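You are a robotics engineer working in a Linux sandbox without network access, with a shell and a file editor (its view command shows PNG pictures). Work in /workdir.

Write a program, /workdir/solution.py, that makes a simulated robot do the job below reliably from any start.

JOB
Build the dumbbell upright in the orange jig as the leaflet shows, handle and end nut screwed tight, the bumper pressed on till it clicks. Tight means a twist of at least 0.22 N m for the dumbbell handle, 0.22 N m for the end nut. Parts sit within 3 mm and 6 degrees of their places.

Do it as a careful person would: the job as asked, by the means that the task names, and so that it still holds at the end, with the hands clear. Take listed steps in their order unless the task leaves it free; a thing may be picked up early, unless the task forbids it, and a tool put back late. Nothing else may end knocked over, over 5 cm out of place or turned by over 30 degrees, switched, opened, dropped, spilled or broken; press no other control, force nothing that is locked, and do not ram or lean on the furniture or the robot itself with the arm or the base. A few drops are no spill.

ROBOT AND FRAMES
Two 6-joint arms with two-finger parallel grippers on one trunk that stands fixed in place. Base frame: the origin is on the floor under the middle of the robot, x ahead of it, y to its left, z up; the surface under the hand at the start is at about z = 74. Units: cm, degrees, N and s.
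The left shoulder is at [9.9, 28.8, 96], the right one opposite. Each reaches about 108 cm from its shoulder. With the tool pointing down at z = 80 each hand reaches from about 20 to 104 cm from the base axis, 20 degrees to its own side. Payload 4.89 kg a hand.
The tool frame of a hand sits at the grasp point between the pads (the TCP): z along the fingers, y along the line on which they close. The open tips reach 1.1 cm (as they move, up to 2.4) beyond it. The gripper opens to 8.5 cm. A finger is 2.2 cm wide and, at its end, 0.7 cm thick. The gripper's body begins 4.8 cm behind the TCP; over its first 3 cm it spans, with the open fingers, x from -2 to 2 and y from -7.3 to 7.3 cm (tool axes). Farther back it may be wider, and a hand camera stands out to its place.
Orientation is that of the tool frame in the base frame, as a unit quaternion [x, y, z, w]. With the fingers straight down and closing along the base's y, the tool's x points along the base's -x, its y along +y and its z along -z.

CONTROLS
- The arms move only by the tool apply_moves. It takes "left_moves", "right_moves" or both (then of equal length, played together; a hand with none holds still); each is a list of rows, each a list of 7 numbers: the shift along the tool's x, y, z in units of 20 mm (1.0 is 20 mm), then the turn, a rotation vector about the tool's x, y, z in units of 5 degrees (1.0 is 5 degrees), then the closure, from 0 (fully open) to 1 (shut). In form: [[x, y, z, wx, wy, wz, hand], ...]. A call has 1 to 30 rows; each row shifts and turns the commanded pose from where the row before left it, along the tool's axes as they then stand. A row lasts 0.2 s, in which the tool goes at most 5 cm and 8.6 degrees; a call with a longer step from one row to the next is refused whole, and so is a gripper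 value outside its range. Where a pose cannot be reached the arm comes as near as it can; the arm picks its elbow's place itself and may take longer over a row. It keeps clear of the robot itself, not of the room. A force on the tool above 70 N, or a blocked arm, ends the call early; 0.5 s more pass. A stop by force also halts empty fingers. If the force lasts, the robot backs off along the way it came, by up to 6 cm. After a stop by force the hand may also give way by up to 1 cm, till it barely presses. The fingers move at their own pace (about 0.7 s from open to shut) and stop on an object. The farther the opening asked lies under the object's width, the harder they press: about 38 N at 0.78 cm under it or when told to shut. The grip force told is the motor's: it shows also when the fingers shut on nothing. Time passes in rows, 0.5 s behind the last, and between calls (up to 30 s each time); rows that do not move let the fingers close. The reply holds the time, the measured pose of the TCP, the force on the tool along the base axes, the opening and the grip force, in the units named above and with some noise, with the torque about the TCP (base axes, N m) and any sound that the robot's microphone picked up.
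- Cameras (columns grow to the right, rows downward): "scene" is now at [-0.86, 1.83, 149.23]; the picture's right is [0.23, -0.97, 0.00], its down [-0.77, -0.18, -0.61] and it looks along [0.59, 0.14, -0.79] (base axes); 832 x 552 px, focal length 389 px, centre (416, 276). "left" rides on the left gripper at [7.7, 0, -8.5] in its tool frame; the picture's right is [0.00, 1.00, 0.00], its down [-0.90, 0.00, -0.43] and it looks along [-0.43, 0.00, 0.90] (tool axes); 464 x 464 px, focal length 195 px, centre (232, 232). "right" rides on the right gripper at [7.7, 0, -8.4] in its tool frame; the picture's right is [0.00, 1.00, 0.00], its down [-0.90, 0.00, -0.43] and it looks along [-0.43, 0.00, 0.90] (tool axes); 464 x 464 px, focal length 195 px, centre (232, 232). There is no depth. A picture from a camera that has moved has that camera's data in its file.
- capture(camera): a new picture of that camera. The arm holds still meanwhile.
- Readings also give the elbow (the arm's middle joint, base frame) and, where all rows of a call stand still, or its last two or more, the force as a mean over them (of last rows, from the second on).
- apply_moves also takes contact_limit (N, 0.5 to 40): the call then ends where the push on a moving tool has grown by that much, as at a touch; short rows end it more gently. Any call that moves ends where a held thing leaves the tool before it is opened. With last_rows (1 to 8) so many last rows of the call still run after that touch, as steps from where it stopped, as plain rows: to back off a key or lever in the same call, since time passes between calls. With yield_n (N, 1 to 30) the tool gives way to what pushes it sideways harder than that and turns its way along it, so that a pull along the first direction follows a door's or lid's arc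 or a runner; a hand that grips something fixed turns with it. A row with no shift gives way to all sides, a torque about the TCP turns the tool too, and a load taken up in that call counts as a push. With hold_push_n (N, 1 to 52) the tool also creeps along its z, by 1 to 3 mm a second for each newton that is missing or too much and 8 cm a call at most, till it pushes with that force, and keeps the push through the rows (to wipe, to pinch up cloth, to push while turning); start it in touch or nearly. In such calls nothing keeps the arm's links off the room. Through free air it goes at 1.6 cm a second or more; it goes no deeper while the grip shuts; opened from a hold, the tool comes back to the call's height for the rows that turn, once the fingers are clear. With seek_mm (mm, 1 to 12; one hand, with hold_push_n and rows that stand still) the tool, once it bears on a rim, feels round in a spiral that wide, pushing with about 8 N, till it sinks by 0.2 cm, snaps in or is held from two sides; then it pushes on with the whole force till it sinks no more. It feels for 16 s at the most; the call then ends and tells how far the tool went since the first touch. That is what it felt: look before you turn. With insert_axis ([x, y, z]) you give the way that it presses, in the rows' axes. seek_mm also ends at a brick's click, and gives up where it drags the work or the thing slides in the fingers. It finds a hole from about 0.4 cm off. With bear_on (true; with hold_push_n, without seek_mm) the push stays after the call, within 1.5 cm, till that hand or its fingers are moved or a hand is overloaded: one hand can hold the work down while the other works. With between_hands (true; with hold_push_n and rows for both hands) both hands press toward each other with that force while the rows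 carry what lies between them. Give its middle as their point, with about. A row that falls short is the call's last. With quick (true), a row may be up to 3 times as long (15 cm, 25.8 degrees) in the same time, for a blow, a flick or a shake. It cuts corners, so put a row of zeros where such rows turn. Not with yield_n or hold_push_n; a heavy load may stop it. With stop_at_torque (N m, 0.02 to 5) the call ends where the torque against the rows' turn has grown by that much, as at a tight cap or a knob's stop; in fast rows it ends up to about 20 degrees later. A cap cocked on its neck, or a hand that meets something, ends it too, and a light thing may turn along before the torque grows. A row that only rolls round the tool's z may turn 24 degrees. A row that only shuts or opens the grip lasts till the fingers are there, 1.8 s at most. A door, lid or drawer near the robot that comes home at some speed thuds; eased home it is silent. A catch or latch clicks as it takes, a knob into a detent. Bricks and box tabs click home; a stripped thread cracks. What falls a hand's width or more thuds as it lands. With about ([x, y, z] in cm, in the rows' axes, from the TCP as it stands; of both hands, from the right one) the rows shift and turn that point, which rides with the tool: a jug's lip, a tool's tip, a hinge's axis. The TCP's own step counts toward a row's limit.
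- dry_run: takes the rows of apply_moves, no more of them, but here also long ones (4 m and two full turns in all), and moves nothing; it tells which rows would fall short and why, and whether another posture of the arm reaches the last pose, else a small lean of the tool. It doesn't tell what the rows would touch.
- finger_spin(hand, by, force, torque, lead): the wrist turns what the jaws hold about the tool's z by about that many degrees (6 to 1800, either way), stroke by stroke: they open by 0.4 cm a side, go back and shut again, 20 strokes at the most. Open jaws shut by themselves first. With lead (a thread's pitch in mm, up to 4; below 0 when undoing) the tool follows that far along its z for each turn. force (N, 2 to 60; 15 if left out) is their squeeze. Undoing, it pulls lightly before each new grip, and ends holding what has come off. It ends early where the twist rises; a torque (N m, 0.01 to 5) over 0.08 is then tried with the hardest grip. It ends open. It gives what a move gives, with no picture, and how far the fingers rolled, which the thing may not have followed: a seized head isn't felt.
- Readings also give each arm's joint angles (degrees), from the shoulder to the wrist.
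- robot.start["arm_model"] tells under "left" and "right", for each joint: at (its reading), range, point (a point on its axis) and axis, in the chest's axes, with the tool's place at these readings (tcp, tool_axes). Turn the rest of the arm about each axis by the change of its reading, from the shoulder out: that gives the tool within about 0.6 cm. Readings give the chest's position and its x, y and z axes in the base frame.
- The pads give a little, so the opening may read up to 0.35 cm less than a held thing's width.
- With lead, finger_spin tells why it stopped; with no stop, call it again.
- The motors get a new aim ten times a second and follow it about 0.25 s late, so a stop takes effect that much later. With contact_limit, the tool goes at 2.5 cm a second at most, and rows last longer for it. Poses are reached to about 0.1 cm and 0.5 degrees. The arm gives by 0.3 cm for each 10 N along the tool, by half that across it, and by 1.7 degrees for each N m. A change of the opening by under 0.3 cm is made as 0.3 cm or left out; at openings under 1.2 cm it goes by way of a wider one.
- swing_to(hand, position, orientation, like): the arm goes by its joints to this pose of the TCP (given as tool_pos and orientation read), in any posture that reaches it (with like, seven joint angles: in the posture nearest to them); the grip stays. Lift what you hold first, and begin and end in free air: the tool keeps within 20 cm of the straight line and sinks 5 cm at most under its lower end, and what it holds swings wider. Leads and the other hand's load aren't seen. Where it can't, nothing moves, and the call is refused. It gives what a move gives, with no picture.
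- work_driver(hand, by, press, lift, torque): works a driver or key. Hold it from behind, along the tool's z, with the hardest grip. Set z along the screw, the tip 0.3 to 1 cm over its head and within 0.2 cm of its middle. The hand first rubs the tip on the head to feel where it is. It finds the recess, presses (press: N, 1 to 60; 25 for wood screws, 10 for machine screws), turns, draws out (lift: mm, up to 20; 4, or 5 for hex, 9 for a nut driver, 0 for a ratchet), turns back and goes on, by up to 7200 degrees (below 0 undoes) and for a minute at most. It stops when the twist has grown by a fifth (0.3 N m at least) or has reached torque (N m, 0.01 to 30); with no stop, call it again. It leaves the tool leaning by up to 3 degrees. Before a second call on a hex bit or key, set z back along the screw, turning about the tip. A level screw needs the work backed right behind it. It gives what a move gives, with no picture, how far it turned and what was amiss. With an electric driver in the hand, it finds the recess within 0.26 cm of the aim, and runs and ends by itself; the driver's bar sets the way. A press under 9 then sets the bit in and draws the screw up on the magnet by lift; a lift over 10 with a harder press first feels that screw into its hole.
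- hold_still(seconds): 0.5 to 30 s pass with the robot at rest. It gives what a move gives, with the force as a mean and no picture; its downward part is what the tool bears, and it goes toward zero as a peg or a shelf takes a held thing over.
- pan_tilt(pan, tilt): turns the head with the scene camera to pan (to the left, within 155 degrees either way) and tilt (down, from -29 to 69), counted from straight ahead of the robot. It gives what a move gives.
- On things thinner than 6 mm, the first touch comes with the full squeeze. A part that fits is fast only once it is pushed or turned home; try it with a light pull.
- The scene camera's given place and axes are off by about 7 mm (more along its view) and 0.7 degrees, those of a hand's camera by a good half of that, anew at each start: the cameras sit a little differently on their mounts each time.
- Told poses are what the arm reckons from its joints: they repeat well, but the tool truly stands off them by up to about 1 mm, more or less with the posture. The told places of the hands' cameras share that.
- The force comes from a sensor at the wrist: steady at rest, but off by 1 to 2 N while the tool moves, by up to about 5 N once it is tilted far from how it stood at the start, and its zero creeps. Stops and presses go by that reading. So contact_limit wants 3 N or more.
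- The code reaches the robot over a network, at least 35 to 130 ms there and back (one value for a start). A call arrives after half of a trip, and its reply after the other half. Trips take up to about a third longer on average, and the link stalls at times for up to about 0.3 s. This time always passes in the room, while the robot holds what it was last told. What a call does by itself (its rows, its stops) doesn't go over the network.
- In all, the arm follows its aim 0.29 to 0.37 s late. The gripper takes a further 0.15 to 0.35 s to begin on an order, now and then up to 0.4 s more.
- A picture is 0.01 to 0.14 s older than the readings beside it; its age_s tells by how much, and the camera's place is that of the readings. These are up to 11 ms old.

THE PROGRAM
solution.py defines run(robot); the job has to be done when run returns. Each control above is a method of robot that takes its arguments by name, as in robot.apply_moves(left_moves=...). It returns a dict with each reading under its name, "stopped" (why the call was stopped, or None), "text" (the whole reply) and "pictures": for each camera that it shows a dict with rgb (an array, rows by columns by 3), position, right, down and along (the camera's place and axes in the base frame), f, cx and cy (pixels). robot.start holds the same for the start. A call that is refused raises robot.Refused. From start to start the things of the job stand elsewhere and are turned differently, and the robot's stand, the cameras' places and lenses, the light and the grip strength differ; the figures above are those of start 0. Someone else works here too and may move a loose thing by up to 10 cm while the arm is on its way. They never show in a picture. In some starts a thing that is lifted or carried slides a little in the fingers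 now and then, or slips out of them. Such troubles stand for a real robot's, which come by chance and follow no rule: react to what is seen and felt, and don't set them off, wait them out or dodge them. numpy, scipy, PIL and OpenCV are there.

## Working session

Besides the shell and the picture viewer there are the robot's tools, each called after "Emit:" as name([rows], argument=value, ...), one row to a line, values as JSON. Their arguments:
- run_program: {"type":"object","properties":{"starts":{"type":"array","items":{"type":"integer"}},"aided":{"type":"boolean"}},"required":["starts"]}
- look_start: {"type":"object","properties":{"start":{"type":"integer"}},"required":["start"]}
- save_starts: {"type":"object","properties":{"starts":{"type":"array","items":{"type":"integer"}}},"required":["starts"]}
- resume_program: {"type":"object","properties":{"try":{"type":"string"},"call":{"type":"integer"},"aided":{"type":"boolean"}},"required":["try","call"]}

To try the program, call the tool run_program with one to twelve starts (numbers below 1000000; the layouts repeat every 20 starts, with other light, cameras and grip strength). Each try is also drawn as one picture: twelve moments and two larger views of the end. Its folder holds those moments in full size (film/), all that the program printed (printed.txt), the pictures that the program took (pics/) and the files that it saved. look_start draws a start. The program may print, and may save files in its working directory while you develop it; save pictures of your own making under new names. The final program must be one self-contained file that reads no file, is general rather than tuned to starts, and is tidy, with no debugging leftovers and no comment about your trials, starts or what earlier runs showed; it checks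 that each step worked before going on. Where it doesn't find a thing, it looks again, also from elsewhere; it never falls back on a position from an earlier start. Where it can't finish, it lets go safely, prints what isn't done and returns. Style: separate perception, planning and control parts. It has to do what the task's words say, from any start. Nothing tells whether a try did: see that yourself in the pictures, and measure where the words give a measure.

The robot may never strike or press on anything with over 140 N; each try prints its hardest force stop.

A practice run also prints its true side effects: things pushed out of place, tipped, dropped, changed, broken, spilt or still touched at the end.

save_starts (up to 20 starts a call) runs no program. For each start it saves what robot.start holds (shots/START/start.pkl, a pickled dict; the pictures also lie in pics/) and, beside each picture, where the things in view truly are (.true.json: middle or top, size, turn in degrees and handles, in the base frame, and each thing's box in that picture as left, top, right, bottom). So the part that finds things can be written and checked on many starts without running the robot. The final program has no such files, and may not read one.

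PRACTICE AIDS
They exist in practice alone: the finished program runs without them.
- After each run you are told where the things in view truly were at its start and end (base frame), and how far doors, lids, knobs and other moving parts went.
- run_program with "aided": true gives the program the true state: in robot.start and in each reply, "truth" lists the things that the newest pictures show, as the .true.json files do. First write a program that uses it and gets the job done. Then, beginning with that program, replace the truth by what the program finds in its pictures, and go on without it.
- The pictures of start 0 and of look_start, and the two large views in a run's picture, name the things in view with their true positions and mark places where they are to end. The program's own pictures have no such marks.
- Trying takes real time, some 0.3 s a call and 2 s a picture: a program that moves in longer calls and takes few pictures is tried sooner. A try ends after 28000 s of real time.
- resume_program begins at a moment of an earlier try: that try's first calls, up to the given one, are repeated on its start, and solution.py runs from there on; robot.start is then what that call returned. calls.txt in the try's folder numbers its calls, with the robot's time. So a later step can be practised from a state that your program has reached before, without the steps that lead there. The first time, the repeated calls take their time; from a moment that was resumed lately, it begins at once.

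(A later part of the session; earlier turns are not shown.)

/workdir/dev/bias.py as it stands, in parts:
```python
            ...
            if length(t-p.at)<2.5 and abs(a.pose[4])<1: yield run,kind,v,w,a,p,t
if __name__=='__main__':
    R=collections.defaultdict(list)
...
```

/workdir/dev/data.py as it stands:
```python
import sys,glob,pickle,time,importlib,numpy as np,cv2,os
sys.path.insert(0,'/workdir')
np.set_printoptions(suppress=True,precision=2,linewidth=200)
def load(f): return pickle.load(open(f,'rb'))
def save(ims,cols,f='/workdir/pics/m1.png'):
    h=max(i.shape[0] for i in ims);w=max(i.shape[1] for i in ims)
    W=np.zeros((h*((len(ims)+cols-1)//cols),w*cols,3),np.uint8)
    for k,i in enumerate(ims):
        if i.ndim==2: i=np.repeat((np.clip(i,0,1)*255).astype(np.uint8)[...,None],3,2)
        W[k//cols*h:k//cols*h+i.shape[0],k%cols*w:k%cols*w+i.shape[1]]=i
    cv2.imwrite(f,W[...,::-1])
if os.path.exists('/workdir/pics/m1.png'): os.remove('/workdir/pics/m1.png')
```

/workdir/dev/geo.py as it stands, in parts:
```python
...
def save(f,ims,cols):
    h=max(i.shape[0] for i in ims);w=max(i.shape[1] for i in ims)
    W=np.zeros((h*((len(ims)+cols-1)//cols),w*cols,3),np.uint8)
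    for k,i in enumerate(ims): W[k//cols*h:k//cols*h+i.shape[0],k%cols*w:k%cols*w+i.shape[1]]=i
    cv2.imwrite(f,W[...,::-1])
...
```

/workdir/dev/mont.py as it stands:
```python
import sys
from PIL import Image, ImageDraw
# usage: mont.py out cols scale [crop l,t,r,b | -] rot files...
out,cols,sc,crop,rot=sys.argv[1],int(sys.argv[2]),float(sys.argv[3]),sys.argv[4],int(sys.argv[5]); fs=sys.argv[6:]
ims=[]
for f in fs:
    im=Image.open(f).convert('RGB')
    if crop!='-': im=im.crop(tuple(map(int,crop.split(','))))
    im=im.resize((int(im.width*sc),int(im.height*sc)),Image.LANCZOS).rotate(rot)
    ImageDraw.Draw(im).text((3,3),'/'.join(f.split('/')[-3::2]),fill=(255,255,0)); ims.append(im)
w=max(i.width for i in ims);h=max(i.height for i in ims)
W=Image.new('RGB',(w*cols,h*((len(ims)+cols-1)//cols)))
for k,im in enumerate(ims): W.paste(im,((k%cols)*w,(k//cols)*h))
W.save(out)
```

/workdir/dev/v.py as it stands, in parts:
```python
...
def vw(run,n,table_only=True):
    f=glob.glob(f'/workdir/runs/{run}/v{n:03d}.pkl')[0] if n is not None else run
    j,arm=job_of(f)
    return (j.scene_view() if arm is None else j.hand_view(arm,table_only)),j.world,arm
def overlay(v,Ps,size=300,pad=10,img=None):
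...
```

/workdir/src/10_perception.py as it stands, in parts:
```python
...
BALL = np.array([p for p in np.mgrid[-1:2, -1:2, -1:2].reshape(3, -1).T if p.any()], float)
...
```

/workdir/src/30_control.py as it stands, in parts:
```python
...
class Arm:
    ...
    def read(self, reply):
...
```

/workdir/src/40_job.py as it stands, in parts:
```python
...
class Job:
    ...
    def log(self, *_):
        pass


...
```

Emit:
run_program(starts=[24,25,27,30,31,32], aided=true)

```text
start 24: the program ran to its end; ended at 253 s after 121 calls; force stops 0; side effects: db red high was dropped, not set down; db nut was dropped, not set down; db green high was dropped, not set down; picture: runs/020_start24/film.png
truly, at the start (base frame, cm): studded head middle [69.5, 17.8, 77.8], turned -83.0 degrees; green weight disc middle [67.5, -1.5, 74.5], turned -65.0 degrees; yellow weight disc middle [68.2, 28.3, 74.5], turned 85.0 degrees; blue weight disc middle [54.6, -26.4, 74.6], turned 6.0 degrees; red weight disc middle [53.8, 53.0, 74.7], turned -28.0 degrees; red weight disc middle [44.1, 29.9, 74.7], turned 1.0 degrees; blue weight disc middle [44.7, 7.7, 74.6], turned 170.0 degrees; yellow weight disc middle [54.6, 40.9, 74.5], turned -9.0 degrees; green weight disc middle [53.0, 2.5, 74.5], turned -177.0 degrees; dumbbell handle middle [44.7, -10.3, 75.9], turned -128.0 degrees; end nut middle [51.5, 17.5, 75.2], turned -64.0 degrees; end bumper middle [64.8, -17.4, 74.6], turned 144.0 degrees; leaflet middle [85.9, 25.3, 87.3], turned -92.0 degrees
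truly, at the end (base frame, cm): 
the dumbbell is built

start 25: the program ran to its end; ended at 458 s after 216 calls; force stops 0; side effects: db yellow high was dropped, not set down; db nut was dropped, not set down; db red high was dropped, not set down; db blue high was dropped, not set down; db green high was dropped, not set down; picture: runs/020_start25/film.png
truly, at the start (base frame, cm): studded head middle [50.4, 49.6, 77.8], turned 96.0 degrees; green weight disc middle [36.5, 10.9, 74.5], turned -1.0 degrees; yellow weight disc middle [46.0, 28.4, 74.5], turned -113.0 degrees; blue weight disc middle [35.2, -20.1, 74.6], turned -31.0 degrees; red weight disc middle [68.5, 50.3, 74.7], turned 45.0 degrees; red weight disc middle [65.9, 24.1, 74.7], turned 83.0 degrees; blue weight disc middle [50.0, 16.2, 74.6], turned -88.0 degrees; yellow weight disc middle [56.3, 37.9, 74.5], turned -92.0 degrees; green weight disc middle [54.0, -11.5, 74.5], turned -77.0 degrees; dumbbell handle middle [71.5, -4.7, 75.9], turned -32.0 degrees; end nut middle [69.1, 15.8, 75.2], turned -36.0 degrees; end bumper middle [73.2, 8.2, 74.6], turned -81.0 degrees; leaflet middle [85.3, 35.2, 87.3], turned -93.0 degrees
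truly, at the end (base frame, cm): studded head middle [69.3, 2.7, 76.1], turned 27.0 degrees; green weight disc middle [36.5, 10.9, 74.5], turned -1.0 degrees; yellow weight disc middle [46.0, 28.4, 74.5], turned -113.0 degrees; blue weight disc middle [35.2, -20.1, 74.6], turned -31.0 degrees; red weight disc middle [68.5, 50.3, 74.7], turned 45.0 degrees; red weight disc middle [65.4, 12.6, 75.7], turned 31.0 degrees; blue weight disc middle [68.4, 5.3, 74.6], turned -134.0 degrees; yellow weight disc middle [62.1, 4.6, 74.5], turned 89.0 degrees; dumbbell handle middle [69.6, -7.8, 76.0], turned -122.0 degrees; end nut middle [76.3, 26.6, 76.0], turned -153.0 degrees; end bumper middle [66.5, 15.9, 75.6], turned 162.0 degrees
the dumbbell is built

start 27: the program ran to its end; ended at 419 s after 196 calls; force stops 0; side effects: db nut was dropped, not set down; db red low was dropped, not set down; db blue low was dropped, not set down; db green low was dropped, not set down; db yellow high was dropped, not set down; picture: runs/020_start27/film.png
truly, at the start (base frame, cm): studded head middle [78.7, 15.9, 77.8], turned -19.0 degrees; green weight disc middle [57.4, -20.9, 74.5], turned -111.0 degrees; yellow weight disc middle [53.7, 31.6, 74.5], turned -34.0 degrees; blue weight disc middle [54.9, -5.3, 74.6], turned 45.0 degrees; red weight disc middle [64.2, 45.0, 74.7], turned -8.0 degrees; red weight disc middle [65.3, 30.3, 74.7], turned -121.0 degrees; blue weight disc middle [71.8, -0.7, 74.6], turned -67.0 degrees; yellow weight disc middle [74.6, 23.9, 74.5], turned 158.0 degrees; green weight disc middle [91.8, -5.5, 74.5], turned 143.0 degrees; dumbbell handle middle [55.1, 12.0, 75.9], turned 95.0 degrees; end nut middle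 [87.2, 6.2, 75.2], turned 36.0 degrees; end bumper middle [79.5, 8.7, 74.6], turned -98.0 degrees
truly, at the end (base frame, cm): 
the dumbbell is built

start 30: the program ran to its end; ended at 296 s after 139 calls; force stops 0; side effects: db nut was dropped, not set down; db red low was dropped, not set down; db green high was dropped, not set down; picture: runs/020_start30/film.png
truly, at the start (base frame, cm): studded head middle [42.1, 14.2, 77.8], turned -132.0 degrees; green weight disc middle [45.6, -26.1, 74.5], turned -82.0 degrees; yellow weight disc middle [67.8, 44.8, 74.5], turned 40.0 degrees; blue weight disc middle [68.1, -15.8, 74.6], turned 107.0 degrees; red weight disc middle [42.9, 36.0, 74.7], turned 168.0 degrees; red weight disc middle [58.2, 43.2, 74.7], turned 65.0 degrees; blue weight disc middle [58.6, 1.1, 74.6], turned -147.0 degrees; yellow weight disc middle [73.4, 20.0, 74.5], turned -93.0 degrees; green weight disc middle [43.6, -6.8, 74.5], turned 159.0 degrees; dumbbell handle middle [86.3, -2.5, 75.9], turned -59.0 degrees; end nut middle [48.9, 0.8, 75.2], turned 85.0 degrees; end bumper middle [52.1, 9.1, 74.6], turned 144.0 degrees; leaflet middle [91.3, 34.5, 87.3], turned -91.0 degrees
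truly, at the end (base frame, cm): 
the dumbbell is built

start 31: the program ran to its end; ended at 363 s after 173 calls; force stops 0; side effects: db nut was dropped, not set down; db green low was dropped, not set down; db yellow high was dropped, not set down; db red high was dropped, not set down; picture: runs/020_start31/film.png
truly, at the start (base frame, cm): studded head middle [55.8, 27.7, 77.8], turned 77.0 degrees; green weight disc middle [70.7, 0.5, 74.5], turned -175.0 degrees; yellow weight disc middle [33.5, 13.9, 74.5], turned 83.0 degrees; blue weight disc middle [45.8, -3.2, 74.6], turned -47.0 degrees; red weight disc middle [67.7, 11.8, 74.7], turned 127.0 degrees; red weight disc middle [62.4, 40.5, 74.7], turned 106.0 degrees; blue weight disc middle [41.8, -18.9, 74.6], turned -153.0 degrees; yellow weight disc middle [49.0, 40.6, 74.5], turned 86.0 degrees; green weight disc middle [60.2, -13.5, 74.5], turned -105.0 degrees; dumbbell handle middle [68.2, -27.8, 75.9], turned 81.0 degrees; end nut middle [76.8, -7.1, 75.2], turned 9.0 degrees; end bumper middle [45.9, 16.0, 74.6], turned 178.0 degrees; leaflet middle [85.1, 30.8, 87.3], turned -87.0 degrees; balm tin middle [53.8, -67.0, 75.1], turned -82.0 degrees
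truly, at the end (base frame, cm): studded head middle [62.5, 6.0, 75.8], turned -137.0 degrees; green weight disc middle [62.4, 0.6, 74.5], turned 169.0 degrees; yellow weight disc middle [33.5, 13.9, 74.5], turned 83.0 degrees; blue weight disc middle [44.4, -5.0, 74.6], turned -46.0 degrees; red weight disc middle [67.8, 11.9, 74.7], turned 127.0 degrees; red weight disc middle [66.7, 3.5, 74.7], turned 99.0 degrees; blue weight disc middle [41.8, -18.9, 74.6], turned -153.0 degrees; yellow weight disc middle [72.9, 30.4, 74.5], turned -77.0 degrees; green weight disc middle [60.2, -13.5, 74.5], turned -105.0 degrees; dumbbell handle middle [68.2, -27.8, 75.9], turned 81.0 degrees; end nut middle [64.5, 3.7, 76.6], turned 148.0 degrees; end bumper middle [60.8, 2.1, 75.5], turned -20.0 degrees
the dumbbell is built

start 32: the program ran to its end; ended at 152 s after 80 calls; force stops 0; side effects: none; picture: runs/020_start32/film.png
truly, at the start (base frame, cm): studded head middle [52.4, 25.7, 77.8], turned -105.0 degrees; green weight disc middle [56.4, -2.1, 74.5], turned -140.0 degrees; yellow weight disc middle [55.6, 36.4, 74.5], turned 76.0 degrees; blue weight disc middle [46.4, -6.4, 74.6], turned -6.0 degrees; red weight disc middle [39.1, 43.5, 74.7], turned 117.0 degrees; red weight disc middle [68.0, 49.4, 74.7], turned 155.0 degrees; blue weight disc middle [66.5, 4.2, 74.6], turned 80.0 degrees; yellow weight disc middle [65.0, 31.3, 74.5], turned 124.0 degrees; green weight disc middle [43.3, 23.6, 74.5], turned -118.0 degrees; dumbbell handle middle [60.4, -23.0, 75.9], turned -100.0 degrees; end nut middle [73.1, -6.0, 75.2], turned 142.0 degrees; end bumper middle [34.5, 22.6, 74.6], turned 145.0 degrees; leaflet middle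 [87.2, 38.8, 87.3], turned -89.0 degrees
truly, at the end (base frame, cm): 
the dumbbell is built
```

```bash
cd /workdir && for s in 24 25 27 30 31 32; do echo "-- $s"; grep -E "DROP|GONE|LOST|NOGRASP|PRINT" runs/020_start$s/log.txt | sed -E "s/^ *[0-9.]+ c[0-9]+ //; s/\{'name.*'centre': \[[^,]*,[^,]*, ([0-9.]+)\].*'tilt': ([0-9.]+).*'foot_top_z': (\[[^]]*\]).*/z \1 tilt \2 \3/; s/DROP //" | cut -c1-100; done
```

```text
-- 24
nut from 19.52 went 19.39 jig 14.48 z 75.2 tilt 0 [74.0, 76.4]
bumper from 18.25 went 64.89 jig 66.13 z 74.6 tilt 0 [74.0, 75.2]
green from 19.79 went 1.46 jig 8.09 z 74.5 tilt 0 [74.0, 75.0]
nut from 19.12 went 10.59 jig 18.19 z 75.2 tilt 180 [74.0, 76.4]
bumper from 17.85 went 18.29 jig 25.98 z 75.6 tilt 90 [73.7, 77.5]
GONE red
LOST nut
LOST bumper
LOST yellow
LOST nut
LOST bumper
LOST blue
LOST green
LOST head
LOST head
PRINT the dumbbell is built
-- 25
nut from 24.85 went 13.94 jig 16.68 z 76.0 tilt 90 [74.0, 78.0]
bumper from 15.65 went 25.50 jig 32.11 z 75.6 tilt 90 [73.7, 77.5]
green from 20.39 went 0.59 jig 7.12 z 74.5 tilt 0 [74.0, 75.0]
nut from 19.73 went 15.38 jig 22.43 z 76.0 tilt 90 [73.0, 79.0]
bumper from 19.14 went 3.53 jig 7.91 z 74.6 tilt 0 [74.0, 75.2]
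red from 21.44 went 0.85 jig 7.93 z 75.7 tilt 0 [75.0, 76.4]
NOGRASP nut
bumper from 26.71 went 12.06 jig 11.31 z 74.6 tilt 0 [74.0, 75.2]
yellow from 26.84 went 5.83 jig 10.07 z 74.5 tilt 180 [74.0, 75.1]
NOGRASP nut
bumper from 21.86 went 1.72 jig 8.84 z 75.6 tilt 90 [73.3, 77.9]
blue from 14.61 went 3.41 jig 10.96 z 75.8 tilt 28 [73.4, 78.1]
NOGRASP green
head from 12.53 went 1.33 jig 7.23 z 80.2 tilt 0 [76.4, 84.1]
head from 11.51 went 8.60 jig 16.01 z 76.1 tilt 115 [71.8, 80.5]
PRINT the dumbbell is built
-- 27
nut from 25.21 went 1.75 jig 8.76 z 76.0 tilt 90 [73.0, 79.0]
bumper from 22.69 went 15.80 jig 23.41 z 75.6 tilt 90 [73.7, 77.6]
green from 15.38 went 2.29 jig 8.91 z 76.2 tilt 62 [73.1, 79.4]
nut from 14.02 went 10.67 jig 9.78 z 76.0 tilt 90 [73.0, 79.0]
NOGRASP bumper
red from 25.93 went 1.34 jig 7.76 z 75.6 tilt 160 [73.6, 77.6]
nut from 20.66 went 9.49 jig 7.81 z 76.0 tilt 90 [73.0, 79.0]
NOGRASP bumper
yellow from 17.72 went 1.89 jig 9.31 z 75.3 tilt 18 [73.7, 76.8]
nut from 20.40 went 2.76 jig 7.15 z 75.6 tilt 12 [73.8, 77.4]
NOGRASP bumper
blue from 26.12 went 1.30 jig 8.68 z 75.4 tilt 18 [73.9, 76.9]
NOGRASP green
head from 11.90 went 0.19 jig 7.68 z 79.2 tilt 0 [75.4, 83.1]
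GONE head
PRINT the dumbbell is built
-- 30
nut from 18.31 went 2.11 jig 9.55 z 75.2 tilt 0 [74.0, 76.4]
bumper from 26.55 went 15.27 jig 17.16 z 74.6 tilt 180 [74.0, 75.2]
green from 20.39 went 1.43 jig 9.04 z 74.5 tilt 0 [74.0, 75.0]
nut from 26.62 went 7.99 jig 13.61 z 75.2 tilt 180 [74.0, 76.4]
bumper from 23.49 went 49.13 jig 53.08 z 6.2 tilt 90 [4.3, 8.2]
PRINT the table is not in view
red from 15.51 went 0.26 jig 7.94 z 75.0 tilt 7 [73.9, 76.2]
GONE nut
LOST bumper
LOST yellow
LOST nut
LOST bumper
LOST blue
LOST green
LOST head
LOST head
PRINT the dumbbell is built
-- 31
nut from 16.27 went 15.42 jig 22.93 z 75.2 tilt 0 [74.0, 76.4]
bumper from 15.11 went 3.50 jig 6.27 z 74.6 tilt 180 [74.0, 75.2]
green from 16.97 went 2.63 jig 8.82 z 74.5 tilt 0 [74.0, 75.0]
nut from 17.77 went 12.61 jig 19.42 z 75.2 tilt 0 [74.0, 76.4]
NOGRASP bumper
red from 24.15 went 3.27 jig 9.53 z 74.7 tilt 0 [74.0, 75.4]
nut from 22.98 went 0.83 jig 7.57 z 76.6 tilt 0 [75.4, 77.8]
NOGRASP bumper
yellow from 18.89 went 21.90 jig 26.33 z 74.5 tilt 0 [74.0, 75.1]
NOGRASP nut
NOGRASP bumper
PRINT the left arm was stopped: stopped in row 2 (left hand): the held thing left the tool; the comm
NOGRASP green
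head from 11.80 went 4.04 jig 4.82 z 76.5 tilt 81 [74.0, 79.1]
head from 12.86 went 3.17 jig 5.52 z 75.8 tilt 95 [73.5, 78.1]
PRINT the dumbbell is built
-- 32
nut from 24.73 went 6.55 jig 14.09 z 75.2 tilt 180 [74.0, 76.4]
bumper from 15.61 went 3.99 jig 9.48 z 74.6 tilt 180 [74.0, 75.2]
GONE green
LOST nut
LOST bumper
LOST red
LOST nut
LOST bumper
LOST yellow
LOST nut
LOST bumper
LOST blue
LOST green
LOST head
LOST head
PRINT the dumbbell is built
```

```bash
cd /workdir && tail -22 runs/020_start32/log.txt | cut -c1-200 | head -12; ls runs/020_start32/pics | tail -4; rm -f pics/m1.png; python dev/mont.py pics/m1.png 2 0.8 - 0 $(ls runs/020_start32/pics/*scene.png | tail -2) $(ls runs/020_start24/pics/*scene.png | tail -2)
```

```text
 117.5 c65   view 23
 117.5 c65 DROP bumper from 15.61 went 3.99 jig 9.48 {'name': 'end bumper', 'centre': [62.2, 10.4, 74.6], 'size': [3.3, 3.3, 1.2], 'yaw': 169.0, 'tilt': 180, 'foot_top_z': [74.0, 75.2]}
 122.7 c67   view 24
 126.9 c69   view 25
 131.2 c71   view 26
 131.2 c71 VIEWS bumper [24, 25, 26]
 147.0 c77   ! left  heard: thud [63.25 17.95 95.53] 6.54
 152.0 c80   view 27
 152.0 c80 GONE green
 152.0 c80 LOST nut
 152.0 c80 LOST bumper
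 152.0 c80 LOST red
088_left.json
088_left.png
100_scene.json
100_scene.png
```

View /workdir/pics/m1.png

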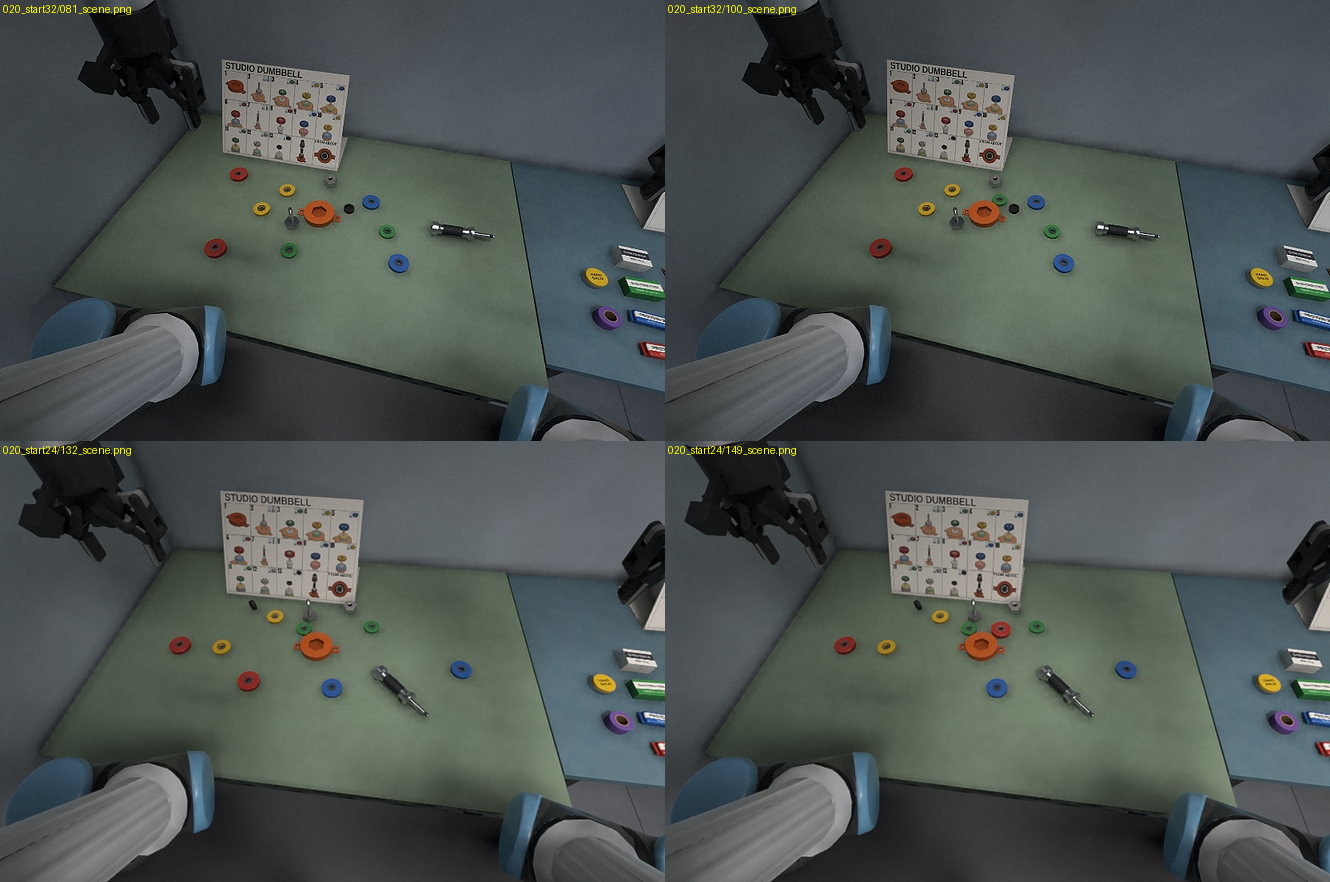

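```bash
cd /workdir && cat > dev/falls.py <<'EOF'
from v import *
import re
def falls(pat='020*'):
    for d in sorted(glob.glob('/workdir/runs/'+pat)):
        L=open(d+'/log.txt').read()
        for m in re.finditer(r'DROP (\w+) .*?(\{.*\})\n(?:.*view.*\n)*.*VIEWS \w+ (\[.*\])',L):
            t=eval(m.group(2)); ns=eval(m.group(3))
            if ns: yield d.split('/')[-1],m.group(1),t,ns
if __name__=='__main__':
    ims=[]
    for run,kind,t,ns in falls():
        if kind in('nut','bumper') and (t['tilt']>5 or len(ims)<6):
            for n in ns[:3]+[ns[0]]*(3-len(ns)):
                v,w,a=vw(run,n); im=overlay(v,np.array(t['centre'])+3*BALL,size=150,pad=0); im=((im/255.)**0.6*255).astype(np.uint8); cv2.putText(im,f"{kind[0]}{t['tilt']} {run[-2:]}",(2,12),0,.4,(255,255,0)); ims.append(im)
    save(ims,9)
EOF
dev/py dev/falls.py
```

```text
(no output)
```

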